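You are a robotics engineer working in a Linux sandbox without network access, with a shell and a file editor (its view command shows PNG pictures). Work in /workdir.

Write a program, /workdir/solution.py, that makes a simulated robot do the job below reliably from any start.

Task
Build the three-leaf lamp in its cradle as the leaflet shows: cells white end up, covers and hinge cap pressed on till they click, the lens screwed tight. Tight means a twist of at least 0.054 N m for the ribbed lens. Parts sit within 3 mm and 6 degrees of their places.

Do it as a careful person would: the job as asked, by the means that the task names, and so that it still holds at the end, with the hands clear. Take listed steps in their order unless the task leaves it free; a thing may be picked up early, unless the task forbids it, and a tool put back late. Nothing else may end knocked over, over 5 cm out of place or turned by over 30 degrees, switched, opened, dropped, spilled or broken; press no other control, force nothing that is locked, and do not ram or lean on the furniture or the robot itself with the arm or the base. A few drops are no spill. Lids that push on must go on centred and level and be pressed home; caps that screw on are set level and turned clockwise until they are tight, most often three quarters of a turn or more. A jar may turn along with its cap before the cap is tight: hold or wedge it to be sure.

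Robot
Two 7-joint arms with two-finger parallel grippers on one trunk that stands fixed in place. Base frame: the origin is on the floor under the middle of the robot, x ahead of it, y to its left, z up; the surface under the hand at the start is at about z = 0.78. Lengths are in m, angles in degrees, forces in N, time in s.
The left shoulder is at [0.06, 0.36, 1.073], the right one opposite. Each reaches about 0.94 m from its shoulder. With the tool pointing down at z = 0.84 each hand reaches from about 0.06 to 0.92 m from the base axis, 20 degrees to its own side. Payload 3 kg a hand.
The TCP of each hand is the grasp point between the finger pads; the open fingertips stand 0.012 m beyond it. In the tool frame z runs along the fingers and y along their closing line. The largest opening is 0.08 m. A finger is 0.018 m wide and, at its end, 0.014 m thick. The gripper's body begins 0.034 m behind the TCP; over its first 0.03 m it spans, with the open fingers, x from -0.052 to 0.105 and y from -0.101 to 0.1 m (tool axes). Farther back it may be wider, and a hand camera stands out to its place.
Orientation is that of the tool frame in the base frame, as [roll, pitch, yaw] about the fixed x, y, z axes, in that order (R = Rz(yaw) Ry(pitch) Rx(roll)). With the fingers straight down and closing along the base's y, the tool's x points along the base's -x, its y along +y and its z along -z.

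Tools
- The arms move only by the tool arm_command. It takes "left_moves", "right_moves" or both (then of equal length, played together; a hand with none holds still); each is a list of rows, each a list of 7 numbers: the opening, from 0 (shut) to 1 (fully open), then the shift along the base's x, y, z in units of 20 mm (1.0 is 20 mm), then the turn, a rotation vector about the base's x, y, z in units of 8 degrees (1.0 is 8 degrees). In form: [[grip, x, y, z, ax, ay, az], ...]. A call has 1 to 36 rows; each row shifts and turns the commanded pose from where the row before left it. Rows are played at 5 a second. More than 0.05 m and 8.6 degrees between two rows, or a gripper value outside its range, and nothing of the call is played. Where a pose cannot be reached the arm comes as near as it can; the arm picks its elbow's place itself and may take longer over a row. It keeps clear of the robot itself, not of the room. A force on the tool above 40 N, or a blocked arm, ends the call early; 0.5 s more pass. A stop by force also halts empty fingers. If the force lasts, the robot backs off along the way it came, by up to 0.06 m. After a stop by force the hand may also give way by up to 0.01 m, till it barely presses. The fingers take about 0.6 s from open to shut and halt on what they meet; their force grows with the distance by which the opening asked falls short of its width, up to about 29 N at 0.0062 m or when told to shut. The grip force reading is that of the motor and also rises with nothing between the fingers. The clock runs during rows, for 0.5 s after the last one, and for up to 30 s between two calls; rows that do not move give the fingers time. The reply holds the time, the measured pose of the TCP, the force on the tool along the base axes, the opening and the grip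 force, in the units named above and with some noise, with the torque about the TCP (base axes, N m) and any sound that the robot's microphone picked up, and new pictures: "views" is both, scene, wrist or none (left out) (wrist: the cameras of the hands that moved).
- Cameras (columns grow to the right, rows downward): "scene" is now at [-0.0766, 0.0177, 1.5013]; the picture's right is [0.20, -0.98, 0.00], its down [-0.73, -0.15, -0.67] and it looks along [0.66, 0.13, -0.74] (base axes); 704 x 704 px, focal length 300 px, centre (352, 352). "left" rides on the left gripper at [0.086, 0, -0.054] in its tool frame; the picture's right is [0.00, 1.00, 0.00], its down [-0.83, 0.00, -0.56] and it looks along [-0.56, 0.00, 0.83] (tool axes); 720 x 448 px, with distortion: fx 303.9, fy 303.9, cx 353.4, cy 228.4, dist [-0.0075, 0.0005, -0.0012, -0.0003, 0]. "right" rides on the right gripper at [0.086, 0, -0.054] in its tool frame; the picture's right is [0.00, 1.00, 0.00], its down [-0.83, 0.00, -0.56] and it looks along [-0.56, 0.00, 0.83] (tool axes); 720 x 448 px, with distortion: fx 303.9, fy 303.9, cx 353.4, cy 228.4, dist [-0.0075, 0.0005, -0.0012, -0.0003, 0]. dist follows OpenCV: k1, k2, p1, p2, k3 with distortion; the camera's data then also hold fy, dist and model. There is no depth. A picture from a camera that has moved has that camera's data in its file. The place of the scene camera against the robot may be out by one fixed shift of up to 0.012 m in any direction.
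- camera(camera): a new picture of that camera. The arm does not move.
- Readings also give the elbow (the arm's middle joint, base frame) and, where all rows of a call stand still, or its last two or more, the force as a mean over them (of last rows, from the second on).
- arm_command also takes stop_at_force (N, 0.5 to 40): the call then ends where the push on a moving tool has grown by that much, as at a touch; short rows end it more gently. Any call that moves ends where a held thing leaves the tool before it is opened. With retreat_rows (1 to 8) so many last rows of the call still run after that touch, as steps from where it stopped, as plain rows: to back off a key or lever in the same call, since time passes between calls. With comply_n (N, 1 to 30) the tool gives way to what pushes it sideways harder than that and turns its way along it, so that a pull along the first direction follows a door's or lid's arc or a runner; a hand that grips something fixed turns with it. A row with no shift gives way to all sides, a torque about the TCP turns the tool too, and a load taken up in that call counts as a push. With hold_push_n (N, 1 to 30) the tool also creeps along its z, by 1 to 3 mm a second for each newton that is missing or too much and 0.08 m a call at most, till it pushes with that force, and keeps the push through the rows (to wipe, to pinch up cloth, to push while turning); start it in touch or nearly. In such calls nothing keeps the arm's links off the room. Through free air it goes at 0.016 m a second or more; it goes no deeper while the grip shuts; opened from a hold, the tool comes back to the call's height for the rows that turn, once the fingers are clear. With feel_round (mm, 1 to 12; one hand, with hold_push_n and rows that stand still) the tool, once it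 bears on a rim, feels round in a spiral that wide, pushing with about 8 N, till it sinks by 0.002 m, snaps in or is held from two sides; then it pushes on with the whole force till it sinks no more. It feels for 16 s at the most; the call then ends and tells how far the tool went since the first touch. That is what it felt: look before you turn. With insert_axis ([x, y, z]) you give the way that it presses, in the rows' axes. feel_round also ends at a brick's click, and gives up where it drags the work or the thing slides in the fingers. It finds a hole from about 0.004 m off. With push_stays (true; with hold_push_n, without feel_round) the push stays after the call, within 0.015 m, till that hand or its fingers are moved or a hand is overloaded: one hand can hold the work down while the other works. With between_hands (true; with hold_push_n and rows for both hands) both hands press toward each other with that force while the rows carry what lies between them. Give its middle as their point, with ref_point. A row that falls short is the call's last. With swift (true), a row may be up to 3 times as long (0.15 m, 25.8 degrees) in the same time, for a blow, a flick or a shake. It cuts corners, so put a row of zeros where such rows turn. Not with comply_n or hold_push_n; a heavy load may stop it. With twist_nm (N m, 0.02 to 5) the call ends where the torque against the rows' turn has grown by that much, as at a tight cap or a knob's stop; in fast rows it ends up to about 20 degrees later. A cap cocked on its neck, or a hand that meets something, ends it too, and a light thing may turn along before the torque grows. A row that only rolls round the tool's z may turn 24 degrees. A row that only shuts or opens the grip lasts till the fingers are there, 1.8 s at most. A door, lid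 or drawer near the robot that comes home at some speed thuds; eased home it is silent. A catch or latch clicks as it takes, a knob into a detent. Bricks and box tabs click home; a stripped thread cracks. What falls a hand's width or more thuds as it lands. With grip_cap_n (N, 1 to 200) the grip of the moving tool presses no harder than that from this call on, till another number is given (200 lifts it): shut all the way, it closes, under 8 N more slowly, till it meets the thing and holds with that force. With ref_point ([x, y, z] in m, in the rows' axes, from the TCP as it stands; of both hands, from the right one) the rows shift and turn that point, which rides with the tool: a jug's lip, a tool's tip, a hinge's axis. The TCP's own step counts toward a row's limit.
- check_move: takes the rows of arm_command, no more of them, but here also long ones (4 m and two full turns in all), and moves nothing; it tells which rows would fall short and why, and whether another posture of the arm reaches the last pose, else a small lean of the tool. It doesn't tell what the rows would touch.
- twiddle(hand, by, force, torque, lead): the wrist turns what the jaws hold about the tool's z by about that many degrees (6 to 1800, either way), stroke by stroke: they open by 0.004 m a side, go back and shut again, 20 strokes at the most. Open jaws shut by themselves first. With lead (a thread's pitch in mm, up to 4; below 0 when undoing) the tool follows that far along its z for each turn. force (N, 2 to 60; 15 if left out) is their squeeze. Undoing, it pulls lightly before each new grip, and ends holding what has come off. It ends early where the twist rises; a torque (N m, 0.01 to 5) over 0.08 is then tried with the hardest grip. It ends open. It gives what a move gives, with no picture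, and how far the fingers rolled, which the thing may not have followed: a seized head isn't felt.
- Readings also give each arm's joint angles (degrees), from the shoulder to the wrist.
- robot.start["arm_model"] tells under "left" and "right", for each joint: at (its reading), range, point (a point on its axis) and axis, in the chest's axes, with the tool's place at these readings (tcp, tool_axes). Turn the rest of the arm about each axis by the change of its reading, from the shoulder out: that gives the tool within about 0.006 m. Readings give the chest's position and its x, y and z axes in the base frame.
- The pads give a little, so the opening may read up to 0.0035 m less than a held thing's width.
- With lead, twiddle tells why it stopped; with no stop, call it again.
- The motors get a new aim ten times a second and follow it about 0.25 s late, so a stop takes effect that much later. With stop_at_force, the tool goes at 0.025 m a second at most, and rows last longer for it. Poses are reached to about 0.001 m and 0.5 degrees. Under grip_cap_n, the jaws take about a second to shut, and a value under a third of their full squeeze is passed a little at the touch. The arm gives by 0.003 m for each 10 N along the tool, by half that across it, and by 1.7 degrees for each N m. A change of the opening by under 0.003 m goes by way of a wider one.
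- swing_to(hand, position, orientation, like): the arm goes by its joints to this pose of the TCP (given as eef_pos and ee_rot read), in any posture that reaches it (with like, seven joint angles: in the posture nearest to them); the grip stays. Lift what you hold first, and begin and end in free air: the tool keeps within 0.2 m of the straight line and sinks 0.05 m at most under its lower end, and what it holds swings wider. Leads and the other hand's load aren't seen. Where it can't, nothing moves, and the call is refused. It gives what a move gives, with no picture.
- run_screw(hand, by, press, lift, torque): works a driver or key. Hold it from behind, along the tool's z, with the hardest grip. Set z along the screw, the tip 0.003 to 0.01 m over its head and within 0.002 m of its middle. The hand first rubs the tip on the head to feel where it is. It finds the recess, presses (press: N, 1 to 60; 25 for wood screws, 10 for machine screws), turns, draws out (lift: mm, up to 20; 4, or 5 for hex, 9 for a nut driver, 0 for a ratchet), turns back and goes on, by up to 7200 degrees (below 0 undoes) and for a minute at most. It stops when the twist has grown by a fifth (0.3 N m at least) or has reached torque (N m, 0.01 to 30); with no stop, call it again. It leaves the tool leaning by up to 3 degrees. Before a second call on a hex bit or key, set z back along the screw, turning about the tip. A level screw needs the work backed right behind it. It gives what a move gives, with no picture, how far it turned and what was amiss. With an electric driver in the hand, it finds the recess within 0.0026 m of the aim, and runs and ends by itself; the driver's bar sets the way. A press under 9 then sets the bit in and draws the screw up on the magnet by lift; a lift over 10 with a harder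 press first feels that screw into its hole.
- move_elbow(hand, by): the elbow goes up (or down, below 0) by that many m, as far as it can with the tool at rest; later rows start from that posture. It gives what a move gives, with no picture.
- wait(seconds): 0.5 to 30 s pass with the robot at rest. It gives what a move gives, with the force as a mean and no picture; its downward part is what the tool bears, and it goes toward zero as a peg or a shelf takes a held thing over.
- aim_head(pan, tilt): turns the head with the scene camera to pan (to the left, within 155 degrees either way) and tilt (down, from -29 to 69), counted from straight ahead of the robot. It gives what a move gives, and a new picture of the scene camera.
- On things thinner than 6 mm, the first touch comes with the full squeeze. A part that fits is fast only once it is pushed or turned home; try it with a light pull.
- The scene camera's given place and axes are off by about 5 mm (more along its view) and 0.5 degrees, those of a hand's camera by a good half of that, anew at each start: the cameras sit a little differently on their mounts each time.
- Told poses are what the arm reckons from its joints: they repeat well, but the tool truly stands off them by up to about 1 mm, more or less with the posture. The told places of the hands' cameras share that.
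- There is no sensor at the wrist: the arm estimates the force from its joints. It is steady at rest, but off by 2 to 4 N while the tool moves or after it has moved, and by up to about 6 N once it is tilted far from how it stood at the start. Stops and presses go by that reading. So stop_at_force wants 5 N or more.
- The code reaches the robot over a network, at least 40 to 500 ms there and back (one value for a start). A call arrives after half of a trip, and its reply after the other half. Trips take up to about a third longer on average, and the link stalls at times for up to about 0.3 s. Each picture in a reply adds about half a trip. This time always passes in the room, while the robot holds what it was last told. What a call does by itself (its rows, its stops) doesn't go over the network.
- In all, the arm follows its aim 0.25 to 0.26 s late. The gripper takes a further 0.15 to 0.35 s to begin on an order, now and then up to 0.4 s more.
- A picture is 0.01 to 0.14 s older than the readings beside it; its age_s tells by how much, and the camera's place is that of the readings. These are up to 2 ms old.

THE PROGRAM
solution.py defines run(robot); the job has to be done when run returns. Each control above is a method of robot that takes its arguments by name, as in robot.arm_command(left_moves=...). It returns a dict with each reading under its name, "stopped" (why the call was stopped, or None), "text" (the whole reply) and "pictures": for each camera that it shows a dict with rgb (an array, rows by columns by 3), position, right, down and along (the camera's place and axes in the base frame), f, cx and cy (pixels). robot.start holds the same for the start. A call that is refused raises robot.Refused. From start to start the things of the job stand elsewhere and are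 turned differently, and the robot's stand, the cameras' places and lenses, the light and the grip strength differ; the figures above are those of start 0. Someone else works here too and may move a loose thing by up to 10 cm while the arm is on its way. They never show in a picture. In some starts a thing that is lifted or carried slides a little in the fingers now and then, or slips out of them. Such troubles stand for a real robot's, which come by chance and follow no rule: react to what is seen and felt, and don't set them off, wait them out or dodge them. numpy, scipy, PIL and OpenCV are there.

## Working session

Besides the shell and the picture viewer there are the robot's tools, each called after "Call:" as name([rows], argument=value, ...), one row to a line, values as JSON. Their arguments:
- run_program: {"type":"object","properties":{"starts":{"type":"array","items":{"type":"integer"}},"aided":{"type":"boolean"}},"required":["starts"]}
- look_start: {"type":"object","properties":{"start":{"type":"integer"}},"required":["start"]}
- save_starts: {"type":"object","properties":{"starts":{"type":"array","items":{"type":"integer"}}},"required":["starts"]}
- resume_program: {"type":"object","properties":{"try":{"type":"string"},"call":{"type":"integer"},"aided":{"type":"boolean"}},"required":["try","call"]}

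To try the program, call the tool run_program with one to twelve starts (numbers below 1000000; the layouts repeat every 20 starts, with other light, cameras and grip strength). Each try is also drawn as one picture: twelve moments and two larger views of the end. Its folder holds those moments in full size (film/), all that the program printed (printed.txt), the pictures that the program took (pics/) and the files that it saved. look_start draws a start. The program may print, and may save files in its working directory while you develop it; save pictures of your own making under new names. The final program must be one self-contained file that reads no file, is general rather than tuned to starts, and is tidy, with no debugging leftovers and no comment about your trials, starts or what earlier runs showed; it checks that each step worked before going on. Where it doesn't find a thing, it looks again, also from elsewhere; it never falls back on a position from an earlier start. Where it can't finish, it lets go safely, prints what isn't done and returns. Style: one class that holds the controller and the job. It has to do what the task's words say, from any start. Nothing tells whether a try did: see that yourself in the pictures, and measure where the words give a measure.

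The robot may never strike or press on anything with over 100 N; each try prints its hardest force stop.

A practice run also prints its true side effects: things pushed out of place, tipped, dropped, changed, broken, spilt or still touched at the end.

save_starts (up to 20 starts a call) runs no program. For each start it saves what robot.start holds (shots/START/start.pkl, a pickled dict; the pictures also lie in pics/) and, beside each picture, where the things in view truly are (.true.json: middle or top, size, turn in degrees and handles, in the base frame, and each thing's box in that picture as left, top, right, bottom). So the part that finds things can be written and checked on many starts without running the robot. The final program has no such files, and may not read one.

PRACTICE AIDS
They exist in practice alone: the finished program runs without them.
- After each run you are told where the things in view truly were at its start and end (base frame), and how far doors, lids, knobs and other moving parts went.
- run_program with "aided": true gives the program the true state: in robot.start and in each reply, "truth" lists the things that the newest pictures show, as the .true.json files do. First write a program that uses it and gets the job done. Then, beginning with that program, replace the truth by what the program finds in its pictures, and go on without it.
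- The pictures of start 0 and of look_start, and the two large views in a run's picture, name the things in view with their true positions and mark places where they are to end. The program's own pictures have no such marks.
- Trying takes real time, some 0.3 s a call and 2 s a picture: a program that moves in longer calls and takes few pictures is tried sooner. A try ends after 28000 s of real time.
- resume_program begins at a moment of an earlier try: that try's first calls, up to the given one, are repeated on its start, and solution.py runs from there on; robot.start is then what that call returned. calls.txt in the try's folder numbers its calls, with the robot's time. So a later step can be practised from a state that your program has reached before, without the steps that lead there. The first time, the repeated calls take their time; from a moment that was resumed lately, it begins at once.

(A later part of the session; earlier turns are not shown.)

```bash
cd /workdir; sed -n 271,520p src/f_job.py; cat dev/wrap.py
```

```text
        view = self.look(hand)
        others = [*others, *self.in_hand(hand, view.tool)]
        result = fit([self.cradle], [view], self.world(self.cradle) + others, (0.5, 0.5, 0.5, 0.005, 0.005, 0.005))
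        if result.support > 0.3:
            correction = view.tool[:3, 3] - carry(result.motion, view.tool[:3, 3])
            self.bias[hand] = self.bias[hand] + correction
            self.aim[hand], view.eye, view.tool = (shift(*correction) @ pose for pose in (self.aim[hand], view.eye, view.tool))
        for (kind, index), base in self.built.items():
            if kind in PLAY:
                play, self.play[kind, index] = self.play.get((kind, index), np.eye(4)), np.eye(4)
                self.arrange()
                group = [base] + [self.built[rider, index] for rider in PLAY[kind].riders if (rider, index) in self.built]
                result = fit(group, [view], self.world(*group) + others, PLAY[kind].spread, base.pose, carry(base.pose, PLAY[kind].pivot))
                seen = result.support > 0.35 and result.shown > 0.45
                self.play[kind, index] = inv(base.pose) @ result.items[0].pose if seen else play
        self.arrange()
        return view

    def arrange(self):
        for key, item in self.built.items():
            item.pose = self.seat(*key) @ self.play.get(key, np.eye(4))

    def measure_held(self, hand, view):
        """Updates how the part sits in the fingers, and gives its pose."""
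        item = self.in_hand(hand, view.tool)[0]
        rivals = [fit([item], [view], self.world(), (size, 0.6, size, 3, 2 * size, 2), view.tool, view.tool[:3, 3])
                  for size in (1.2, 4, 10)]
        result = max(rivals, key=lambda rival: rival.support + 0.5 * rival.detail + 0.08 * (rival is rivals[0]))
        if result.support < 0.25:
            raise Setback(f"the {item.kind} does not show in the fingers as it should")
        self.held[hand].pose = inv(view.tool) @ result.items[0].pose
        return result.items[0].pose

    # ------------------------------------------------------------ handling parts

    def seat(self, kind, index):
        """Where the part belongs, going by how the parts before it truly sit."""
        cradle, arm = self.cradle.pose, turn("z", 120 * index)
        if kind == "hub":
            return cradle @ shift(z=8.6)
        hub = self.built["hub", 0].pose
        if kind == "cell":
            return hub @ arm @ turn("z", 60) @ shift(14.5, 0, 36)
        if kind == "leaf":
            pin, fence = carry(inv(cradle) @ hub @ arm, (34.1, 0, 68.5)), carry(arm, (114, 0, 0))
            return cradle @ shift(*pin[:2], 69.2) @ turn("z", heading(pin - fence)) @ shift(x=-50.8)
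        base, z = {"strip": (("leaf", index), 3), "cover": (("leaf", index), 9), "cap": (("hub", 0), 73), "lens": (("cap", 0), 23.5)}[kind]
        return self.built[base].pose @ shift(z=z)

    def plan(self, part, seat):
        """The best way to take the part to its seat that the arm can follow."""
        for plan, _ in zip(direct_plans(part, self.hands_for(centre(part)), seat, self.world(part)), range(25)):
            pose = part.pose @ plan.grip.take
            corners = [shift(z=60) @ pose, pose, shift(z=120) @ pose, shift(z=60) @ plan.seating.pose, plan.seating.pose]
            if self.reaches(plan.hand, corners):
                return plan
        part.refusals += 1
        raise Setback(f"no hand can take the {part.kind} to its place")

    def grasp(self, hand, part, grip, opening, views):
        """Comes up to the part, makes sure that it is still there, and shuts the fingers on it."""
        self.opening[hand] = opening
        self.travel(hand, part.pose @ grip.take @ shift(z=-45))
        view, others = self.look(hand), self.world(part)
        freedom = np.array((1.5, 1.5, 0.2, 0.15, 0.15, 2) if part.flat else (1.5, 1.5, 1.5, 2, 2, 2))
        result = fit([part], [view] + views, others, freedom)
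        check = fit(result.items, [view], others, freedom / 4)
        if check.support < 0.35 or result.off > 5:
            raise Setback(f"the {part.kind} is not where it was")
        part.pose = check.items[0].pose
        goal = part.pose @ grip.take
        self.move(hand, goal @ shift(z=-30))
        self.move(hand, goal @ shift(z=2 * (grip.width < 13)), force=6 if grip.width < 13 else 8)
        if norm(self.tool(hand)[:3, 3] - goal[:3, 3]) > 3.5:
            raise Setback(f"the fingers met something on their way to the {part.kind}")
        self.grip(hand, 0)
        if not -4 < self.width(hand) - grip.width < 2:
            raise Setback(f"the fingers did not shut on the {part.kind} as they should")
        self.loose = [item for item in self.loose if item is not part]
        self.held[hand] = thing(part.kind, part.form, inv(grip.pose))
        self.held[hand].width, self.held[hand].origin = grip.width, part.pose

    def let_go(self, hand):
        """Opens the fingers a little and draws back; gives the pose in which the part was left."""
        item = self.held.pop(hand)
        pose = self.tool(hand) @ item.pose
        self.grip(hand, item.width + 7)
        self.move(hand, self.aim[hand] @ shift(z=-30))
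        return pose

    def insert(self, hand, key, seating):
        """Brings the held part over its seat by sight and lowers it in by feel."""
        kind, fitting = key[0], FITTING[key[0]]

        def goal(height, nudge=(0, 0)):
            return self.seat(*key) @ shift(*nudge, height) @ seating.turn @ inv(self.held[hand].pose)

        self.travel(hand, goal(fitting.entry + 28))
        self.placing = Record(hand=hand, turn=seating.turn, snapped=False, expected=self.seat(*key) @ seating.turn)
        self.measure_held(hand, self.register(hand))
        for nudge in ((0, 0), (0, 0), (0.8, 0), (-0.8, 0), (0, 0.8), (0, -0.8)):
            self.ease(hand, goal(fitting.entry + 12, nudge), goal(fitting.entry + 5, nudge))
            self.measure_held(hand, self.register(hand))
            self.ease(hand, goal(fitting.entry + 3, nudge))
            self.move(hand, goal(seating.drop - fitting.beyond, nudge), force=fitting.force)
            if kind in SNAPS and self.clicked():
                self.placing.snapped = True
                return
            pose = self.measure_held(hand, self.register(hand))
            proud = misfit(thing(kind, FORMS[kind], pose), self.seat(*key) @ seating.turn)[1]
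            if proud < seating.drop + fitting.slack:
                return
            self.move(hand, shift(z=fitting.entry + 12 - min(proud, fitting.entry)) @ self.aim[hand])
        raise Setback(f"the {kind} does not go into its place")

    def clicked(self):
        return any(sound in str(self.reply.get("heard", "")) for sound in ("snap", "click"))

    def press(self, hand, item, force):
        """Presses on the middle of the part with the shut fingers. Tells whether it snapped home."""
        top = placed(self.aim[hand], carry(item.pose, (0, 0, item.form.high[2] + 12)))
        top = placed(turn("z", lean_and_yaw(top)[1]) @ DOWN, top[:3, 3])
        self.opening[hand] = 0.0
        self.travel(hand, shift(z=25) @ top)
        self.move(hand, shift(z=-6 - force / 2) @ top, force=force)
        snapped = self.clicked()
        self.move(hand, shift(z=25) @ top)
        return snapped

    def inspect(self, key, yaws):
        """Looks at the seat from above with the hand at these yaws, and gives the part as it shows there."""
        kind, hand, views = key[0], self.placing.hand, []
        self.opening[hand] = 80.0
        for yaw in yaws:
            seat = self.seat(*key) @ self.placing.turn
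            self.travel(hand, placed(turn("z", yaw) @ DOWN, carry(seat, (0, 0, FORMS[kind].high[2] + 60))))
            views.append(self.register(hand, [thing(kind, FORMS[kind], seat)]))
        seat = self.seat(*key) @ self.placing.turn
        rivals = [fit([thing(kind, FORMS[kind], pose)], views, self.world(), spread)
                  for pose, spread in ((seat, (0.7, 0.7, 0.4, 0.7, 0.7, 1.2)), (self.placing.expected, (2, 2, 3, 4, 4, 3)),
                                       (shift(z=5) @ seat, (2, 2, 4, 8, 8, 4)))]
        result = max(rivals, key=lambda rival: rival.support + 0.5 * rival.detail + 0.08 * (rival is rivals[0]))
        item = result.items[0]
        item.merit = result.support
        return item

    def confirm(self, key):
        """Checks that the part sits in its seat, and presses it home if it stands proud."""
        kind, placing = key[0], self.placing
        easy = easy_yaw(placing.hand, self.seat(*key))
        for attempt in range(4):
            item = self.inspect(key, (easy + 50, easy - 50) if attempt else (lean_and_yaw(self.aim[placing.hand])[1],))
            aside, proud = misfit(item, self.seat(*key) @ placing.turn)
            in_line = item.merit > 0.3 and aside < 3
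            if in_line and proud < 2 and (placing.snapped or kind not in SNAPS):
                self.placing = None
                self.built[key] = item
                self.play[key] = inv(self.seat(*key)) @ item.pose @ inv(placing.turn) if kind in PLAY else np.eye(4)
                self.arrange()
                return
            if in_line and kind in ("hub", "cell", *SNAPS):
                placing.snapped = self.press(placing.hand, item, 30 if kind in SNAPS else 10) or proud < 1
            elif attempt:
                break
        self.placing, self.last_seen[kind] = None, centre(item)
        self.loose += [item] * (item.merit > 0.4)
        raise Setback(f"the {kind} does not sit right")

    def install(self, kind, index):
        """Fetches a part, seats it and checks it."""
        if not self.placing:
            seat = self.seat(kind, index)
            part, views = self.locate(kind, seat)
            plan = self.plan(part, seat)
            self.park(OTHER[plan.hand])
            self.grasp(plan.hand, part, plan.grip, plan.opening, views)
            self.move(plan.hand, shift(z=40) @ self.aim[plan.hand])
            self.insert(plan.hand, (kind, index), plan.seating)
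            self.placing.expected = self.tool(plan.hand) @ self.held[plan.hand].pose
            self.let_go(plan.hand)
        self.confirm((kind, index))

    def screw_lens(self):
        """Turns the lens down on its thread till it is tight."""
        cap = self.built["cap", 0].pose
        hands = self.hands_for(cap[:3, 3])
        hand = min(hands, key=hands.get)
        self.park(OTHER[hand])
        goal = placed(turn("z", easy_yaw(hand, cap)) @ DOWN, carry(cap, (0, 0, 40)))
        self.opening[hand] = 66.0
        self.travel(hand, shift(z=45) @ goal)
        self.register(hand)
        self.ease(hand, placed(goal, carry(self.built["cap", 0].pose, (0, 0, 40))))
        for _ in range(4):
            self.reply = self.robot.twiddle(hand=hand, by=600, force=15, torque=0.11, lead=2.0)
            self.aim[hand] = self.tool(hand)
            if "twist" in str(self.reply["stopped"]):
                break
        else:
            raise Setback("the lens does not get tight")
        self.move(hand, shift(z=40) @ self.aim[hand])

    def recover(self):
        """After a setback: puts back what a hand still holds, and lifts the hands clear."""
        for hand in SIDE:
            if hand in self.held:
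                item, self.placing = self.held[hand], None
                goal = item.origin @ inv(item.pose)
                self.travel(hand, shift(z=40) @ goal)
                self.move(hand, shift(z=-1) @ goal, force=6)
                self.loose.append(thing(item.kind, item.form, self.let_go(hand)))
            elif self.aim[hand][2, 3] < 960:
                self.grip(hand, self.width(hand) + 7)
                self.move(hand, self.aim[hand] @ shift(z=-35))

    def persist(self, step, *arguments):
        """Does a step, over again after each setback. Tells whether it was done."""
        for _ in range(7):
            try:
                step(*arguments)
                return True
            except (Setback, self.robot.Refused) as setback:
                print("setback:", setback)
            for _ in range(3):
                with suppress(Setback, self.robot.Refused):
                    self.recover()
                    break
        return False

    def build(self):
        steps = [("finding the cradle", self.find_station)]
        steps += [(f"{kind} {index + 1} of {count}", self.install, kind, index) for kind, count in COUNT.items() for index in range(count)]
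        steps += [("screwing the lens tight", self.screw_lens)]
        while steps and self.persist(*steps[0][1:]):
            steps.pop(0)
        for hand in SIDE:
            self.persist(self.park, hand)
        print("not done: " + ", ".join(step[0] for step in steps) if steps else "the lamp is built")


def run(robot):
    LampBuilder(robot).build()


# ======================= development wrapper
import pickle, time, traceback, sys
np.set_printoptions(precision=1, suppress=True, linewidth=200)
T0 = time.time()
_log = open("log.txt", "w")
def L(*a): print(*a, file=_log, flush=True)
def six(T): return np.r_[T[:3, 3], rotvec(T)]
def tyaw(T): return "(%.1f %.1f %.1f | yaw %.1f tilt %.1f)" % (*T[:3, 3], heading(T[:3, 0]), angle_between(T[:3, 2], UP))
def bbc(item):
    if item.kind == "hub": return centre(item)
    return carry(item.pose, (item.form.low + item.form.high) / 2)
class Spy:
    def __init__(s, robot): s.r = robot; s.start = robot.start; s.Refused = robot.Refused; s.n = 0; s.truth = []; s.t = 0
    def __getattr__(s, name):
        def call(**kw):
            s.n += 1
            try: r = getattr(s.r, name)(**kw)
            except s.Refused as e:
                L("   refused", name, str(e)[:300]); raise
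            s.t = r.get("time_s", s.t)
            if name == "camera": s.truth = r.get("truth") or []
            if name == "check_move":
                if "fall short" in r["text"]: L("   check:", r["text"][:300].replace("\n", " / "))
            elif name != "camera":
                h = kw.get("hand") or ("left" if "left_moves" in kw else "right")
                if r.get("stopped") or r.get("heard") or kw.get("stop_at_force", 9) != 9 or name != "arm_command":
                    L("   #%d %s %s" % (s.n, name, h), np.array(r[h + "_eef_pos"]) * 1000, "F", r[h + "_ft_force"], "w", r[h + "_width"], "stop:", str(r.get("stopped")).replace("the force on the tool changed by as much as was asked", "F").split("; the c")[0][:90], "heard:", r.get("heard"))
                    if name == "twiddle": L("     ", [l for l in r["text"].split("\n") if not l.startswith(("left", "right", "chest", "head"))], r[h + "_ft_torque"])
            return r
        return call
class Dev(LampBuilder):
    shots = 0
    def tr(s, item):
        name = item.kind
        c = [t for t in s.robot.truth if t["name"].split()[-1] == name]
        if not c: return ""
        t = min(c, key=lambda t: norm(np.array(t["centre"]) * 1000 - bbc(item)))
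        if name == "hub":
            t = dict(t); t["centre"] = np.array(t["centre"]) - 0.0065 * np.array([np.cos(np.radians(t["yaw"] + 90)), np.sin(np.radians(t["yaw"] + 90)), 0])
        return "e-t %s y%s t%s" % (bbc(item) - np.array(t["centre"]) * 1000, t.get("yaw"), t.get("tilt"))
    def look(s, hand):
        v = super().look(hand); s.shots += 1
        pic = {k: v.picture[k] for k in v.picture}
        ser = lambda it: (it.kind, it.pose.copy())
        pickle.dump(dict(pic=pic, tool=v.tool, hand=hand, mount=s.mount[hand], gain=s.gain[hand], truth=s.robot.truth, call=s.robot.n, width=s.width(hand),
                         other=(s.tool(OTHER[hand]), s.width(OTHER[hand])), station=[ser(i) for i in s.station], loose=[ser(i) for i in s.loose],
                         built={k: ser(i) for k, i in s.built.items()}, held={k: ser(i) for k, i in s.held.items()}, caller=sys._getframe(2).f_code.co_name + "." + sys._getframe(1).f_code.co_name),
                    open("v%03d.pkl" % s.shots, "wb"))
        return v
    def find_station(s):
        super().find_station()
        L("cradle", tyaw(s.cradle.pose), "t", s.robot.t, "cpu %.0f" % time.process_time())
        for it in s.loose: L("  ", it.kind, "%.2f" % it.merit, tyaw(it.pose))
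    def locate(s, kind, *a):
        r = super().locate(kind, *a); p = r[0]
        L("  located v%d" % s.shots, kind, "%.2f" % p.merit, "flat" * p.flat, tyaw(p.pose), s.tr(p)); return r
    def plan(s, *a):
        p = super().plan(*a)
        L("  plan", p.hand, "cost %.2f" % p.cost, "grip", p.grip.pose[:3, 3], p.grip.pose[:3, 2], "w", p.grip.width, "open", p.opening, "drop", getattr(getattr(p, "seating", None), "drop", None)); return p
    def grasp(s, hand, part, *a):
        super().grasp(hand, part, *a)
        L("  grasped v%d" % s.shots, tyaw(part.pose), s.tr(part), "width %.1f" % s.width(hand))
    def register(s, hand, *a):
        b = s.bias[hand].copy(); v = super().register(hand, *a)
        s._reg = "bias %s hub %s" % (s.bias[hand], six(s.play.get(("hub", 0), np.eye(4)))[3:]); return v
    def measure_held(s, hand, view):
        b = s.held[hand].pose.copy(); p = super().measure_held(hand, view)
        it = thing(s.held[hand].kind, s.held[hand].form, p)
        L("   held v%d" % s.shots, "change", six(s.held[hand].pose @ inv(b)), "to seat", tyaw(inv(s.seat(*s._key) @ s._turn) @ p), s.tr(it), getattr(s, "_reg", "")); return p
    def insert(s, hand, key, seating):
        s._key, s._turn = key, seating.turn; return super().insert(hand, key, seating)
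    def move(s, hand, *corners, **kw):
        try: return super().move(hand, *corners, **kw)
        except Setback:
            L("   miss", s.tool(hand)[:3, 3] - corners[-1][:3, 3], six(inv(corners[-1]) @ s.tool(hand))[3:], "goal", corners[-1][:3, 3], "lean/yaw", *lean_and_yaw(corners[-1]), s.reply[hand + "_joint angles"], s.reply[hand + "_ft_force"], "w", s.width(hand)); raise
    def inspect(s, key, *a):
        r = super().inspect(key, *a); seat = s.seat(*key) @ s.placing.turn
        L("  inspect v%d" % s.shots, "%.2f" % r.merit, tyaw(inv(seat) @ r.pose), "misfit %.1f %.1f" % misfit(r, seat), s.tr(r), s._reg); return r
    def persist(s, step, *a):
        L("==", step.__name__, a, "call", s.robot.n, "t", s.robot.t, "cpu %.0f" % time.process_time(), "v", s.shots)
        def logged(*a):
            try: step(*a)
            except Setback as e:
                L("  SETBACK", e, "call", s.robot.n, "v", s.shots); s.setbacks = getattr(s, "setbacks", 0) + 1
                if s.setbacks >= MAX_SETBACKS: raise KeyboardInterrupt
                raise
        return super().persist(logged, *a)
def run(robot):
    d = Dev(Spy(robot))
    try: d.build()
    except KeyboardInterrupt: print("dev stop")
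    except Exception: L(traceback.format_exc()); print(traceback.format_exc()[-600:])
    L("final", [(t["name"].split()[-1], t["centre"], t.get("yaw"), t.get("tilt")) for t in d.robot.truth][:0], "real %.0f" % (time.time() - T0))
    L("end call", d.robot.n, "t", d.robot.t, "cpu %.0f" % time.process_time())
```

```bash
cd /workdir; for s in 1 2 4 5 7 9; do echo "=== $s"; grep -n -B3 -A1 -E "SETBACK|miss |refused|check:" runs/020_start$s/log.txt | cut -c1-260 | head -60; done
```

```text
=== 1
125-   held v88 change [-0.6 -0.1 -0.5 -0.4  0.3 -0. ] to seat (0.7 0.4 32.6 | yaw 0.4 tilt 0.7) e-t [1.7 0.9 1.2] y-179.0 t1 bias [ 0.1  0.4 -0.1] hub [-0.  -0.3 -0.7]
126-   held v89 change [ 0.3  0.1 -0.1  0.3 -0.2  0. ] to seat (-0.1 -0.6 9.7 | yaw -0.6 tilt 0.4) e-t [ 1.6 -0.1  0.3] y-180.0 t1 bias [ 0.1  0.4 -0.1] hub [ 0.5 -0.5 -0.7]
127-   #268 arm_command right [737.1   0.5 882.7] F [1.5, -0.5, 12.7] w 0.0389 stop: None heard: snap
128:   miss [-0.7  0.3 -8.2] [-0.1  0.  -0.1] goal [737.    0.9 912.6] lean/yaw [ 0.  -0.3  0. ] 0.6999999999999891 [12.0, 53.9, 26.0, 65.1, -23.0, 65.5, 37.2] [1.9, 0.7, 0.7] w 47.199999999999996
129:  SETBACK the right hand did not get where it was sent (None) call 270 v 89
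130-  inspect v90 0.93 (0.4 -0.0 -0.5 | yaw 0.4 tilt 0.6) misfit 0.7 -0.0 e-t [0.9 0.7 0.1] y-179.0 t0 bias [ 0.1  0.4 -0.1] hub [ 0.3 -0.8 -0.1]
--
148-  inspect v102 0.96 (-0.4 -0.1 -0.1 | yaw 0.4 tilt 0.1) misfit 0.6 -0.0 e-t [0.7 0.4 0.5] y60.0 t0 bias [ 0.2  0.4 -0.1] hub [ 0.3 -0.2  0.3]
149-== install ('cap', 0) call 316 t 506.6 cpu 65 v 102
150-  located v104 cap 1.00 flat (744.0 96.2 788.0 | yaw 0.3 tilt 0.0) e-t [1.  0.2 0.1] y-90.0 t0
151:   check: left hand would fall short: row 6, 7, 8, 9, 10, 11, 12, 13, 14, 15, 16, 17, 18, 19, 20, 21, 22, 23, 24, 25, 26, 27, 28, 29, 30, 31, 32, 33, 34, 35 (row 6: the arm would meet the other arm; short by 0.074 m and 12.0 degrees; no clear posture reach
152:   check: left hand would fall short: row 6, 7, 8, 9, 10, 11, 12, 13, 14, 15, 16, 17, 18, 19, 20, 21, 22, 23, 24, 25, 26, 27, 28, 29, 30, 31, 32, 33, 34, 35 (row 6: the arm would meet the other arm; short by 0.074 m and 12.0 degrees; no clear posture reach
153:   check: left hand would fall short: row 6, 7, 8, 9, 10, 11, 12, 13, 14, 15, 16, 17, 18, 19, 20, 21, 22, 23, 24, 25, 26, 27, 28, 29, 30, 31, 32, 33, 34, 35 (row 6: the arm would meet the other arm; short by 0.074 m and 11.0 degrees; no clear posture reach
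154:   check: left hand would fall short: row 6, 7, 8, 9, 10, 11, 12, 13, 14, 15, 16, 17, 18, 19, 20, 21, 22, 23, 24, 25, 26, 27, 28, 29, 30, 31, 32, 33, 34, 35 (row 6: the arm would meet the other arm; short by 0.074 m and 11.0 degrees; no clear posture reach
155:   check: left hand would fall short: row 6, 7, 8, 9, 10, 11, 12, 13, 14, 15, 16, 17, 18, 19, 20, 21, 22, 23, 24, 25, 26, 27, 28, 29, 30, 31, 32, 33, 34, 35 (row 6: the arm would meet the other arm; short by 0.076 m and 15.0 degrees; no clear posture reach
156:   check: left hand would fall short: row 6, 7, 8, 9, 10, 11, 12, 13, 14, 15, 16, 17, 18, 19, 20, 21, 22, 23, 24, 25, 26, 27, 28, 29, 30, 31, 32, 33, 34, 35 (row 6: the arm would meet the other arm; short by 0.076 m and 15.0 degrees; no clear posture reach
157:   check: left hand would fall short: row 6, 7, 8, 9, 10, 11, 12, 13, 14, 15, 16, 17, 18, 19, 20, 21, 22, 23, 24, 25, 26, 27, 28, 29, 30, 31, 32, 33, 34, 35 (row 6: the arm would meet the other arm; short by 0.076 m and 17.0 degrees; no clear posture reach
158:   check: left hand would fall short: row 6, 7, 8, 9, 10, 11, 12, 13, 14, 15, 16, 17, 18, 19, 20, 21, 22, 23, 24, 25, 26, 27, 28, 29, 30, 31, 32, 33, 34, 35 (row 6: the arm would meet the other arm; short by 0.076 m and 17.0 degrees; no clear posture reach
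159:   check: left hand would fall short: row 6, 7, 8, 9, 10, 11, 12, 13, 14, 15, 16, 17, 18, 19, 20, 21, 22, 23, 24, 25, 26, 27, 28, 29, 30, 31, 32, 33, 34, 35 (row 6: the arm would meet the other arm; short by 0.074 m and 12.0 degrees; no clear posture reach
160:   check: left hand would fall short: row 6, 7, 8, 9, 10, 11, 12, 13, 14, 15, 16, 17, 18, 19, 20, 21, 22, 23, 24, 25, 26, 27, 28, 29, 30, 31, 32, 33, 34, 35 (row 6: the arm would meet the other arm; short by 0.074 m and 12.0 degrees; no clear posture reach
161:   check: left hand would fall short: row 6, 7, 8, 9, 10, 11, 12, 13, 14, 15, 16, 17, 18, 19, 20, 21, 22, 23, 24, 25, 26, 27, 28, 29, 30, 31, 32, 33, 34, 35 (row 6: the arm would meet the other arm; short by 0.074 m and 11.0 degrees; no clear posture reach
162:   check: left hand would fall short: row 6, 7, 8, 9, 10, 11, 12, 13, 14, 15, 16, 17, 18, 19, 20, 21, 22, 23, 24, 25, 26, 27, 28, 29, 30, 31, 32, 33, 34, 35 (row 6: the arm would meet the other arm; short by 0.074 m and 11.0 degrees; no clear posture reach
163:   check: left hand would fall short: row 6, 7, 8, 9, 10, 11, 12, 13, 14, 15, 16, 17, 18, 19, 20, 21, 22, 23, 24, 25, 26, 27, 28, 29, 30, 31, 32, 33, 34, 35 (row 6: the arm would meet the other arm; short by 0.075 m and 15.0 degrees; no clear posture reach
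164:   check: left hand would fall short: row 6, 7, 8, 9, 10, 11, 12, 13, 14, 15, 16, 17, 18, 19, 20, 21, 22, 23, 24, 25, 26, 27, 28, 29, 30, 31, 32, 33, 34, 35 (row 6: the arm would meet the other arm; short by 0.075 m and 15.0 degrees; no clear posture reach
165:   check: left hand would fall short: row 5, 6, 7, 8, 9, 10, 11, 12, 13, 14, 15, 16, 17, 18, 19, 20, 21, 22, 23, 24, 25, 26, 27, 28, 29, 30, 31, 32, 33, 34, 35 (row 5: the arm would meet the other arm; short by 0.008 m and 2.0 degrees; no clear posture rea
166:   check: left hand would fall short: row 6, 7, 8, 9, 10, 11, 12, 13, 14, 15, 16, 17, 18, 19, 20, 21, 22, 23, 24, 25, 26, 27, 28, 29, 30, 31, 32, 33, 34, 35 (row 6: the arm would meet the other arm; short by 0.049 m and 7.0 degrees; no clear posture reache
167:   check: left hand would fall short: row 6, 7, 8, 9, 10, 11, 12, 13, 14, 15, 16, 17, 18, 19, 20, 21, 22, 23, 24, 25, 26, 27, 28, 29, 30, 31, 32, 33, 34, 35 (row 6: the arm would meet the other arm; short by 0.051 m and 9.0 degrees; no clear posture reache
168:   check: left hand would fall short: row 5, 6, 7, 8, 9, 10, 11, 12, 13, 14, 15, 16, 17, 18, 19, 20, 21, 22, 23, 24, 25, 26, 27, 28, 29, 30, 31, 32, 33, 34, 35 (row 5: the arm would meet the other arm; short by 0.011 m and 2.0 degrees; no clear posture rea
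169:   check: left hand would fall short: row 6, 7, 8, 9, 10, 11, 12, 13, 14, 15, 16, 17, 18, 19, 20, 21, 22, 23, 24, 25, 26, 27, 28, 29, 30, 31, 32, 33, 34, 35 (row 6: the arm would meet the other arm; short by 0.065 m and 13.0 degrees; no clear posture reach
170:   check: left hand would fall short: row 6, 7, 8, 9, 10, 11, 12, 13, 14, 15, 16, 17, 18, 19, 20, 21, 22, 23, 24, 25, 26, 27, 28, 29, 30, 31, 32, 33, 34, 35 (row 6: the arm would meet the other arm; short by 0.062 m and 14.0 degrees; no clear posture reach
171:   check: left hand would fall short: row 6, 7, 8, 9, 10, 11, 12, 13, 14, 15, 16, 17, 18, 19, 20, 21, 22, 23, 24, 25, 26, 27, 28, 29, 30, 31, 32, 33, 34, 35 (row 6: the arm would meet the other arm; short by 0.049 m and 6.0 degrees; no clear posture reache
172:   check: left hand would fall short: row 6, 7, 8, 9, 10, 11, 12, 13, 14, 15, 16, 17, 18, 19, 20, 21, 22, 23, 24, 25, 26, 27, 28, 29, 30, 31, 32, 33, 34, 35 (row 6: the arm would meet the other arm; short by 0.075 m and 17.0 degrees; no clear posture reach
173:   check: left hand would fall short: row 6, 7, 8, 9, 10, 11, 12, 13, 14, 15, 16, 17, 18, 19, 20, 21, 22, 23, 24, 25, 26, 27, 28, 29, 30, 31, 32, 33, 34, 35 (row 6: the arm would meet the other arm; short by 0.075 m and 17.0 degrees; no clear posture reach
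174:   check: left hand would fall short: row 6, 7, 8, 9, 10, 11, 12, 13, 14, 15, 16, 17, 18, 19, 20, 21, 22, 23, 24, 25, 26, 27, 28, 29, 30, 31, 32, 33, 34, 35 (row 6: the arm would meet the other arm; short by 0.051 m and 5.0 degrees; no clear posture reache
175:   check: left hand would fall short: row 6, 7, 8, 9, 10, 11, 12, 13, 14, 15, 16, 17, 18, 19, 20, 21, 22, 23, 24, 25, 26, 27, 28, 29, 30, 31, 32, 33, 34, 35 (row 6: the arm would meet the other arm; short by 0.047 m and 7.0 degrees; no clear posture reache
176:  SETBACK no hand can take the cap to its place call 345 v 104
177-  located v106 cap 1.00 flat (744.0 96.2 788.0 | yaw -0.3 tilt 0.0) e-t [1.  0.2 0.1] y-90.0 t0
178:   check: left hand would fall short: row 6, 7, 8, 9, 10, 11, 12, 13, 14, 15, 16, 17, 18, 19, 20, 21, 22, 23, 24, 25, 26, 27, 28, 29, 30, 31, 32, 33, 34, 35 (row 6: the arm would meet the other arm; short by 0.074 m and 13.0 degrees; no clear posture reach
179:   check: left hand would fall short: row 6, 7, 8, 9, 10, 11, 12, 13, 14, 15, 16, 17, 18, 19, 20, 21, 22, 23, 24, 25, 26, 27, 28, 29, 30, 31, 32, 33, 34, 35 (row 6: the arm would meet the other arm; short by 0.074 m and 13.0 degrees; no clear posture reach
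180:   check: left hand would fall short: row 6, 7, 8, 9, 10, 11, 12, 13, 14, 15, 16, 17, 18, 19, 20, 21, 22, 23, 24, 25, 26, 27, 28, 29, 30, 31, 32, 33, 34, 35 (row 6: the arm would meet the other arm; short by 0.074 m and 11.0 degrees; no clear posture reach
181:   check: left hand would fall short: row 6, 7, 8, 9, 10, 11, 12, 13, 14, 15, 16, 17, 18, 19, 20, 21, 22, 23, 24, 25, 26, 27, 28, 29, 30, 31, 32, 33, 34, 35 (row 6: the arm would meet the other arm; short by 0.074 m and 11.0 degrees; no clear posture reach
182:   check: left hand would fall short: row 6, 7, 8, 9, 10, 11, 12, 13, 14, 15, 16, 17, 18, 19, 20, 21, 22, 23, 24, 25, 26, 27, 28, 29, 30, 31, 32, 33, 34, 35 (row 6: the arm would meet the other arm; short by 0.074 m and 15.0 degrees; no clear posture reach
183:   check: left hand would fall short: row 6, 7, 8, 9, 10, 11, 12, 13, 14, 15, 16, 17, 18, 19, 20, 21, 22, 23, 24, 25, 26, 27, 28, 29, 30, 31, 32, 33, 34, 35 (row 6: the arm would meet the other arm; short by 0.074 m and 15.0 degrees; no clear posture reach
184:   check: left hand would fall short: row 6, 7, 8, 9, 10, 11, 12, 13, 14, 15, 16, 17, 18, 19, 20, 21, 22, 23, 24, 25, 26, 27, 28, 29, 30, 31, 32, 33, 34, 35 (row 6: the arm would meet the other arm; short by 0.074 m and 13.0 degrees; no clear posture reach
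185:   check: left hand would fall short: row 6, 7, 8, 9, 10, 11, 12, 13, 14, 15, 16, 17, 18, 19, 20, 21, 22, 23, 24, 25, 26, 27, 28, 29, 30, 31, 32, 33, 34, 35 (row 6: the arm would meet the other arm; short by 0.074 m and 13.0 degrees; no clear posture reach
186:   check: left hand would fall short: row 6, 7, 8, 9, 10, 11, 12, 13, 14, 15, 16, 17, 18, 19, 20, 21, 22, 23, 24, 25, 26, 27, 28, 29, 30, 31, 32, 33, 34, 35 (row 6: the arm would meet the other arm; short by 0.074 m and 11.0 degrees; no clear posture reach
187:   check: left hand would fall short: row 6, 7, 8, 9, 10, 11, 12, 13, 14, 15, 16, 17, 18, 19, 20, 21, 22, 23, 24, 25, 26, 27, 28, 29, 30, 31, 32, 33, 34, 35 (row 6: the arm would meet the other arm; short by 0.074 m and 11.0 degrees; no clear posture reach
188:   check: left hand would fall short: row 6, 7, 8, 9, 10, 11, 12, 13, 14, 15, 16, 17, 18, 19, 20, 21, 22, 23, 24, 25, 26, 27, 28, 29, 30, 31, 32, 33, 34, 35 (row 6: the arm would meet the other arm; short by 0.074 m and 15.0 degrees; no clear posture reach
189:   check: left hand would fall short: row 6, 7, 8, 9, 10, 11, 12, 13, 14, 15, 16, 17, 18, 19, 20, 21, 22, 23, 24, 25, 26, 27, 28, 29, 30, 31, 32, 33, 34, 35 (row 6: the arm would meet the other arm; short by 0.074 m and 15.0 degrees; no clear posture reach
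190:   check: left hand would fall short: row 6, 7, 8, 9, 10, 11, 12, 13, 14, 15, 16, 17, 18, 19, 20, 21, 22, 23, 24, 25, 26, 27, 28, 29, 30, 31, 32, 33, 34, 35 (row 6: the arm would meet the other arm; short by 0.087 m and 18.0 degrees; no clear posture reach
191:   check: left hand would fall short: row 6, 7, 8, 9, 10, 11, 12, 13, 14, 15, 16, 17, 18, 19, 20, 21, 22, 23, 24, 25, 26, 27, 28, 29, 30, 31, 32, 33, 34, 35 (row 6: the arm would meet the other arm; short by 0.076 m and 17.0 degrees; no clear posture reach
192:   check: left hand would fall short: row 6, 7, 8, 9, 10, 11, 12, 13, 14, 15, 16, 17, 18, 19, 20, 21, 22, 23, 24, 25, 26, 27, 28, 29, 30, 31, 32, 33, 34, 35 (row 6: the arm would meet the other arm; short by 0.076 m and 17.0 degrees; no clear posture reach
193:   check: left hand would fall short: row 6, 7, 8, 9, 10, 11, 12, 13, 14, 15, 16, 17, 18, 19, 20, 21, 22, 23, 24, 25, 26, 27, 28, 29, 30, 31, 32, 33, 34, 35 (row 6: the arm would meet the other arm; short by 0.05 m and 7.0 degrees; no clear posture reaches
194:   check: left hand would fall short: row 6, 7, 8, 9, 10, 11, 12, 13, 14, 15, 16, 17, 18, 19, 20, 21, 22, 23, 24, 25, 26, 27, 28, 29, 30, 31, 32, 33, 34, 35 (row 6: the arm would meet the other arm; short by 0.051 m and 9.0 degrees; no clear posture reache
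195:   check: left hand would fall short: row 5, 6, 7, 8, 9, 10, 11, 12, 13, 14, 15, 16, 17, 18, 19, 20, 21, 22, 23, 24, 25, 26, 27, 28, 29, 30, 31, 32, 33, 34, 35 (row 5: the arm would meet the other arm; short by 0.011 m and 2.0 degrees; no clear posture rea
196:   check: left hand would fall short: row 6, 7, 8, 9, 10, 11, 12, 13, 14, 15, 16, 17, 18, 19, 20, 21, 22, 23, 24, 25, 26, 27, 28, 29, 30, 31, 32, 33, 34, 35 (row 6: the arm would meet the other arm; short by 0.056 m and 12.0 degrees; no clear posture reach
197:   check: left hand would fall short: row 6, 7, 8, 9, 10, 11, 12, 13, 14, 15, 16, 17, 18, 19, 20, 21, 22, 23, 24, 25, 26, 27, 28, 29, 30, 31, 32, 33, 34, 35 (row 6: the arm would meet the other arm; short by 0.064 m and 14.0 degrees; no clear posture reach
198:   check: left hand would fall short: row 6, 7, 8, 9, 10, 11, 12, 13, 14, 15, 16, 17, 18, 19, 20, 21, 22, 23, 24, 25, 26, 27, 28, 29, 30, 31, 32, 33, 34, 35 (row 6: the arm would meet the other arm; short by 0.049 m and 6.0 degrees; no clear posture reache
199:   check: left hand would fall short: row 6, 7, 8, 9, 10, 11, 12, 13, 14, 15, 16, 17, 18, 19, 20, 21, 22, 23, 24, 25, 26, 27, 28, 29, 30, 31, 32, 33, 34, 35 (row 6: the arm would meet the other arm; short by 0.051 m and 5.0 degrees; no clear posture reache
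200:   check: left hand would fall short: row 6, 7, 8, 9, 10, 11, 12, 13, 14, 15, 16, 17, 18, 19, 20, 21, 22, 23, 24, 25, 26, 27, 28, 29, 30, 31, 32, 33, 34, 35 (row 6: the arm would meet the other arm; short by 0.048 m and 7.0 degrees; no clear posture reache
=== 2
79-== install ('leaf', 2) call 158 t 273.2 cpu 52 v 54
80-  located v56 leaf 1.02 flat (653.6 271.9 788.0 | yaw -89.9 tilt 0.1) e-t [0.6 0.6 0.5] y90.0 t0
81-  plan left cost 2.88 grip [ 0.  -0.  14.5] [-0.  0. -1.] w 40 open 54 drop 0
82:  SETBACK the leaf is not where it was call 165 v 57
83-  located v61 leaf 1.01 flat (602.8 273.9 787.9 | yaw -89.7 tilt 0.1) e-t [0.9 0.6 0.4] y90.0 t0
--
127-   held v91 change [-0.4 -0.1 -1.1 -0.2  0.3  0.1] to seat (-0.0 1.4 33.5 | yaw -0.2 tilt 0.3) e-t [ 2.1 -0.8  0.8] y-179.0 t1 bias [0.8 0.4 0.2] hub [0.4 0.8 0. ]
128-   held v92 change [ 0.3  0.  -0.1  0.2 -0.  -0. ] to seat (-0.1 0.1 9.0 | yaw -0.2 tilt 0.3) e-t [ 1.9 -0.8  0.3] y-179.0 t1 bias [0.8 0.4 0.2] hub [0.4 0.8 0.1]
129-   #277 arm_command right [639.2 -51.3 881.9] F [-1.6, -1.5, 13.2] w 0.0392 stop: None heard: snap
130:   miss [-0.2  0.2 -8.5] [-0.1  0.   0. ] goal [639.7 -51.  912.1] lean/yaw [ 0.2 -0.5  0. ] 0.7008726710502156 [11.1, 30.9, 18.9, 102.8, -13.0, 47.9, 35.5] [2.7, 0.6, -0.2] w 47.199999999999996
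131:  SETBACK the right hand did not get where it was sent (None) call 279 v 92
132-  inspect v93 0.93 (0.4 0.1 -0.3 | yaw -0.3 tilt 0.2) misfit 0.6 -0.1 e-t [ 1.6 -0.8  0.1] y-179.0 t0 bias [0.8 0.4 0.2] hub [0.4 0.9 0.1]
--
150-  inspect v105 0.96 (0.4 -0.0 -0.1 | yaw -0.3 tilt 0.2) misfit 0.6 0.1 e-t [0.6 0.2 0.4] y59.0 t0 bias [0.2 0.7 0.2] hub [0.3 0.3 0. ]
151-== install ('cap', 0) call 325 t 526.4 cpu 72 v 105
152-  located v107 cap 0.94 flat (644.4 45.7 787.9 | yaw 1.6 tilt 0.0) e-t [ 1.4 -0.3  0.1] y-90.0 t0
153:   check: left hand would fall short: row 6, 7, 8, 9, 10, 11, 12, 13, 14, 15, 16, 17, 18, 19, 20, 21, 22, 23, 24, 25, 26, 27, 28, 29, 30, 31, 32, 33, 34, 35 (row 6: the arm would meet the other arm; short by 0.078 m and 13.0 degrees; no clear posture reach
154:   check: left hand would fall short: row 6, 7, 8, 9, 10, 11, 12, 13, 14, 15, 16, 17, 18, 19, 20, 21, 22, 23, 24, 25, 26, 27, 28, 29, 30, 31, 32, 33, 34, 35 (row 6: the arm would meet the other arm; short by 0.078 m and 13.0 degrees; no clear posture reach
155:   check: left hand would fall short: row 6, 7, 8, 9, 10, 11, 12, 13, 14, 15, 16, 17, 18, 19, 20, 21, 22, 23, 24, 25, 26, 27, 28, 29, 30, 31, 32, 33, 34, 35 (row 6: the arm would meet the other arm; short by 0.085 m and 16.0 degrees; no clear posture reach
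156:   check: left hand would fall short: row 6, 7, 8, 9, 10, 11, 12, 13, 14, 15, 16, 17, 18, 19, 20, 21, 22, 23, 24, 25, 26, 27, 28, 29, 30, 31, 32, 33, 34, 35 (row 6: the arm would meet the other arm; short by 0.085 m and 16.0 degrees; no clear posture reach
157:   check: left hand would fall short: row 6, 7, 8, 9, 10, 11, 12, 13, 14, 15, 16, 17, 18, 19, 20, 21, 22, 23, 24, 25, 26, 27, 28, 29, 30, 31, 32, 33, 34, 35 (row 6: the arm would meet the other arm; short by 0.078 m and 11.0 degrees; no clear posture reach
158:   check: left hand would fall short: row 6, 7, 8, 9, 10, 11, 12, 13, 14, 15, 16, 17, 18, 19, 20, 21, 22, 23, 24, 25, 26, 27, 28, 29, 30, 31, 32, 33, 34, 35 (row 6: the arm would meet the other arm; short by 0.078 m and 11.0 degrees; no clear posture reach
159:   check: left hand would fall short: row 6, 7, 8, 9, 10, 11, 12, 13, 14, 15, 16, 17, 18, 19, 20, 21, 22, 23, 24, 25, 26, 27, 28, 29, 30, 31, 32, 33, 34, 35 (row 6: the arm would meet the other arm; short by 0.085 m and 19.0 degrees; no clear posture reach
160:   check: left hand would fall short: row 6, 7, 8, 9, 10, 11, 12, 13, 14, 15, 16, 17, 18, 19, 20, 21, 22, 23, 24, 25, 26, 27, 28, 29, 30, 31, 32, 33, 34, 35 (row 6: the arm would meet the other arm; short by 0.085 m and 19.0 degrees; no clear posture reach
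161:   check: left hand would fall short: row 6, 7, 8, 9, 10, 11, 12, 13, 14, 15, 16, 17, 18, 19, 20, 21, 22, 23, 24, 25, 26, 27, 28, 29, 30, 31, 32, 33, 34, 35 (row 6: the arm would meet the other arm; short by 0.084 m and 10.0 degrees; no clear posture reach
162:   check: left hand would fall short: row 6, 7, 8, 9, 10, 11, 12, 13, 14, 15, 16, 17, 18, 19, 20, 21, 22, 23, 24, 25, 26, 27, 28, 29, 30, 31, 32, 33, 34, 35 (row 6: the arm would meet the other arm; short by 0.084 m and 10.0 degrees; no clear posture reach
163:   check: left hand would fall short: row 6, 7, 8, 9, 10, 11, 12, 13, 14, 15, 16, 17, 18, 19, 20, 21, 22, 23, 24, 25, 26, 27, 28, 29, 30, 31, 32, 33, 34, 35 (row 6: the arm would meet the other arm; short by 0.078 m and 13.0 degrees; no clear posture reach
164:   check: left hand would fall short: row 6, 7, 8, 9, 10, 11, 12, 13, 14, 15, 16, 17, 18, 19, 20, 21, 22, 23, 24, 25, 26, 27, 28, 29, 30, 31, 32, 33, 34, 35 (row 6: the arm would meet the other arm; short by 0.078 m and 13.0 degrees; no clear posture reach
165:   check: left hand would fall short: row 6, 7, 8, 9, 10, 11, 12, 13, 14, 15, 16, 17, 18, 19, 20, 21, 22, 23, 24, 25, 26, 27, 28, 29, 30, 31, 32, 33, 34, 35 (row 6: the arm would meet the other arm; short by 0.085 m and 16.0 degrees; no clear posture reach
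166:   check: left hand would fall short: row 6, 7, 8, 9, 10, 11, 12, 13, 14, 15, 16, 17, 18, 19, 20, 21, 22, 23, 24, 25, 26, 27, 28, 29, 30, 31, 32, 33, 34, 35 (row 6: the arm would meet the other arm; short by 0.085 m and 16.0 degrees; no clear posture reach
167-  plan right cost 3.53 grip [ 0.  0. 20.] [-0. -0. -1.] w 53.8 open 67.8 drop 0
=== 4
78-  inspect v54 0.77 (-0.9 -0.2 -0.2 | yaw -0.3 tilt 0.4) misfit 1.1 0.1 e-t [-0.2  0.1 -0.1] y119.0 t0 bias [-0.1 -0.1 -0.2] hub [1.  0.  0.5]
79-== install ('leaf', 2) call 158 t 272.2 cpu 50 v 54
80-  located v56 leaf 0.90  (776.1 300.0 784.3 | yaw 138.6 tilt 5.7) e-t [-0.9  0.2 -0.8] y-41.0 t6
81:  SETBACK no hand can take the leaf to its place call 162 v 56
82-  located v58 leaf 1.02 flat (775.2 300.5 787.4 | yaw 138.3 tilt 0.0) e-t [-2.5  0.7  1.9] y-41.0 t6
83:  SETBACK no hand can take the leaf to its place call 168 v 58
84-  located v60 leaf 0.82  (776.7 300.2 785.2 | yaw 138.8 tilt 3.8) e-t [-0.6  0.1  0.1] y-41.0 t6
85:  SETBACK no hand can take the leaf to its place call 174 v 60
86-  located v62 leaf 1.00  (776.5 299.6 783.6 | yaw 138.5 tilt 5.3) e-t [-0.6 -0.2 -1.6] y-41.0 t6
87:  SETBACK no hand can take the leaf to its place call 180 v 62
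88-  located v64 leaf 0.98  (775.9 299.6 783.8 | yaw 138.9 tilt 6.3) e-t [-1.2 -0.3 -1.2] y-41.0 t6
89:  SETBACK no hand can take the leaf to its place call 186 v 64
90-  located v66 leaf 0.95  (776.2 299.4 784.1 | yaw 138.6 tilt 5.6) e-t [-0.9 -0.3 -1. ] y-41.0 t6
91:  SETBACK no hand can take the leaf to its place call 192 v 66
92-final [] real 453
=== 5
82-  inspect v56 0.76 (-1.1 0.6 -0.1 | yaw -0.4 tilt 0.4) misfit 1.5 0.2 e-t [ 0.1 -0.1  0.3] y120.0 t0 bias [ 0.1  0.  -0.1] hub [ 0.7  0.2 -0.8]
83-== install ('leaf', 2) call 164 t 244.8 cpu 51 v 56
84-  located v58 leaf 0.95 flat (575.1 371.8 787.5 | yaw -89.8 tilt 0.2) e-t [ 0.1  0.5 -0. ] y90.0 t0
85:  SETBACK no hand can take the leaf to its place call 168 v 58
86-  located v60 leaf 0.99  (574.3 372.1 788.6 | yaw -89.9 tilt 3.0) e-t [-0.4  0.7  1. ] y90.0 t0
87:  SETBACK no hand can take the leaf to its place call 174 v 60
88-  located v66 leaf 0.94  (574.3 372.1 788.3 | yaw -89.8 tilt 3.7) e-t [-0.3  0.7  0.8] y90.0 t0
89:  SETBACK no hand can take the leaf to its place call 190 v 66
90-  located v68 leaf 1.00  (574.2 372.1 788.4 | yaw -90.1 tilt 4.0) e-t [-0.4  0.8  0.8] y90.0 t0
91:  SETBACK no hand can take the leaf to its place call 196 v 68
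92-  located v70 leaf 0.95  (575.5 371.7 787.0 | yaw -90.3 tilt 2.0) e-t [ 0.6  0.5 -0.4] y90.0 t0
93:  SETBACK no hand can take the leaf to its place call 202 v 70
94-  located v72 leaf 0.98  (574.2 372.1 788.6 | yaw -90.0 tilt 2.2) e-t [-0.5  0.8  1. ] y90.0 t0
95:  SETBACK no hand can take the leaf to its place call 208 v 72
96-final [] real 526
=== 7
124-   held v86 change [-0.2 -0.1 -0.5 -0.1  0.1  0. ] to seat (-0.6 -0.6 32.3 | yaw -0.5 tilt 0.5) e-t [ 0.8 -0.6 -0.3] y-180.0 t1 bias [-0.5 -0.9 -0.2] hub [ 0.5  0.4 -0.2]
125-   held v87 change [ 0.1 -0.  -0.   0.  -0.1  0.1] to seat (-0.1 -0.5 9.3 | yaw 0.1 tilt 0.4) e-t [ 0.2 -1.3  0.8] y-179.0 t1 bias [-0.5 -0.9 -0.2] hub [0.6 0.4 0. ]
126-   #264 arm_command right [638.4 -49.4 882.4] F [-1.3, 0.3, 13.8] w 0.0393 stop: None heard: snap
127:   miss [-1.   0.1 -8.2] [ 0.  0. -0.] goal [637.9 -50.4 912.2] lean/yaw [0.1 0.  0. ] 0.800000000000008 [2.0, 33.3, 29.5, 102.0, -20.5, 50.1, 40.1] [2.1, 2.6, -0.3] w 47.300000000000004
128:  SETBACK the right hand did not get where it was sent (None) call 266 v 87
129-  inspect v88 0.95 (0.6 0.2 -0.6 | yaw -0.0 tilt 0.4) misfit 0.7 -0.3 e-t [ 0.1 -1.4 -0.2] y-179.0 t0 bias [-0.5 -0.9 -0.2] hub [ 0.4  0.5 -0.1]
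130-== install ('cover', 1) call 270 t 455.6 cpu 66 v 88
131-  located v90 cover 0.88  (458.4 -372.0 788.5 | yaw 174.8 tilt 1.2) e-t [-0.5 -1.   1. ] y-5.0 t0
132:  SETBACK no hand can take the cover to its place call 274 v 90
133-  located v92 cover 1.02 flat (459.1 -372.0 787.8 | yaw 174.9 tilt 0.2) e-t [ 0.1 -1.   0.3] y-5.0 t0
--
149-  inspect v102 0.96 (-0.2 0.2 -0.1 | yaw 0.2 tilt 0.4) misfit 0.5 0.2 e-t [ 0.2 -0.3  0.2] y60.0 t0 bias [-0.5 -0.5 -0. ] hub [ 0.   0.4 -0.2]
150-== install ('cap', 0) call 318 t 550.1 cpu 95 v 102
151-  located v104 cap 0.99 flat (643.0 45.9 788.0 | yaw 5.2 tilt 0.0) e-t [ 0.  -0.2  0.1] y-90.0 t0
152:   check: left hand would fall short: row 6, 7, 8, 9, 10, 11, 12, 13, 14, 15, 16, 17, 18, 19, 20, 21, 22, 23, 24, 25, 26, 27, 28, 29, 30, 31, 32, 33, 34, 35 (row 6: the arm would meet the other arm; short by 0.081 m and 17.0 degrees; no clear posture reach
153:   check: left hand would fall short: row 6, 7, 8, 9, 10, 11, 12, 13, 14, 15, 16, 17, 18, 19, 20, 21, 22, 23, 24, 25, 26, 27, 28, 29, 30, 31, 32, 33, 34, 35 (row 6: the arm would meet the other arm; short by 0.081 m and 17.0 degrees; no clear posture reach
154-  plan right cost 3.45 grip [ 0.  0. 20.] [-0. -0. -1.] w 53.8 open 67.8 drop 0
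155:  SETBACK the cap is not where it was call 327 v 105
156-  located v107 cap 0.99 flat (643.1 45.8 787.9 | yaw 4.3 tilt 0.0) e-t [ 0.1 -0.2  0. ] y-90.0 t0
157:   check: left hand would fall short: row 6, 7, 8, 9, 10, 11, 12, 13, 14, 15, 16, 17, 18, 19, 20, 21, 22, 23, 24, 25, 26, 27, 28, 29, 30, 31, 32, 33, 34, 35 (row 6: the arm would meet the other arm; short by 0.084 m and 18.0 degrees; no clear posture reach
158:   check: left hand would fall short: row 6, 7, 8, 9, 10, 11, 12, 13, 14, 15, 16, 17, 18, 19, 20, 21, 22, 23, 24, 25, 26, 27, 28, 29, 30, 31, 32, 33, 34, 35 (row 6: the arm would meet the other arm; short by 0.084 m and 18.0 degrees; no clear posture reach
159:   check: left hand would fall short: row 6, 7, 8, 9, 10, 11, 12, 13, 14, 15, 16, 17, 18, 19, 20, 21, 22, 23, 24, 25, 26, 27, 28, 29, 30, 31, 32, 33, 34, 35 (row 6: the arm would meet the other arm; short by 0.079 m and 15.0 degrees; no clear posture reach
160:   check: left hand would fall short: row 6, 7, 8, 9, 10, 11, 12, 13, 14, 15, 16, 17, 18, 19, 20, 21, 22, 23, 24, 25, 26, 27, 28, 29, 30, 31, 32, 33, 34, 35 (row 6: the arm would meet the other arm; short by 0.079 m and 15.0 degrees; no clear posture reach
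161-  plan right cost 3.44 grip [ 0.  0. 20.] [-0. -0. -1.] w 53.8 open 67.8 drop 0
=== 9
114-   #240 arm_command right [ 752.7 -205.5  810.5] F [-0.8, 1.1, -0.7] w 0.022 stop: stopped in row 2 (right hand): F heard: None
115-  grasped v80 (752.4 -205.4 796.2 | yaw 90.1 tilt 0.1) e-t [-0.6 -0.4 -1.2] y-90.0 t0 width 7.2
116-   #243 arm_command right [630.7 -95.5 911.7] F [0.6, -0.1, 0.4] w 0.0 stop: stopped in row 21 (right hand): the held thing left the tool heard: None
117:   miss [ 21.7 -21.8   0.1] [ 0.   0.3 23.7] goal [608.2 -73.8 910.7] lean/yaw [-0.1  0.2  0. ] 150.81061168168424 [-16.2, 33.9, 45.5, 107.7, -30.8, 51.5, -82.7] [0.6, -0.1, 0.4] w 0.0
118:  SETBACK the strip slipped out of the fingers call 243 v 80
119-  located v84 strip 0.96  (612.6 -128.7 795.4 | yaw -133.7 tilt 165.7) e-t [-1.9 -0.3  0.9] y46.0 t168
120:  SETBACK no hand can take the strip to its place call 253 v 84
121-  located v86 strip 0.99  (612.5 -129.0 795.2 | yaw -133.8 tilt 165.9) e-t [-1.9 -0.6  0.7] y46.0 t168
122:  SETBACK no hand can take the strip to its place call 259 v 86
123-  located v88 strip 0.97  (613.0 -129.0 794.6 | yaw -133.7 tilt 166.2) e-t [-1.4 -0.5  0. ] y46.0 t168
124:  SETBACK no hand can take the strip to its place call 265 v 88
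125-  located v90 strip 0.98  (612.8 -129.0 794.7 | yaw -133.7 tilt 166.0) e-t [-1.7 -0.6  0.2] y46.0 t168
126:  SETBACK no hand can take the strip to its place call 271 v 90
127-  located v92 strip 0.98  (612.9 -129.1 794.5 | yaw -133.7 tilt 165.9) e-t [-1.6 -0.7 -0. ] y46.0 t168
128:  SETBACK no hand can take the strip to its place call 277 v 92
129-final [] real 465
```

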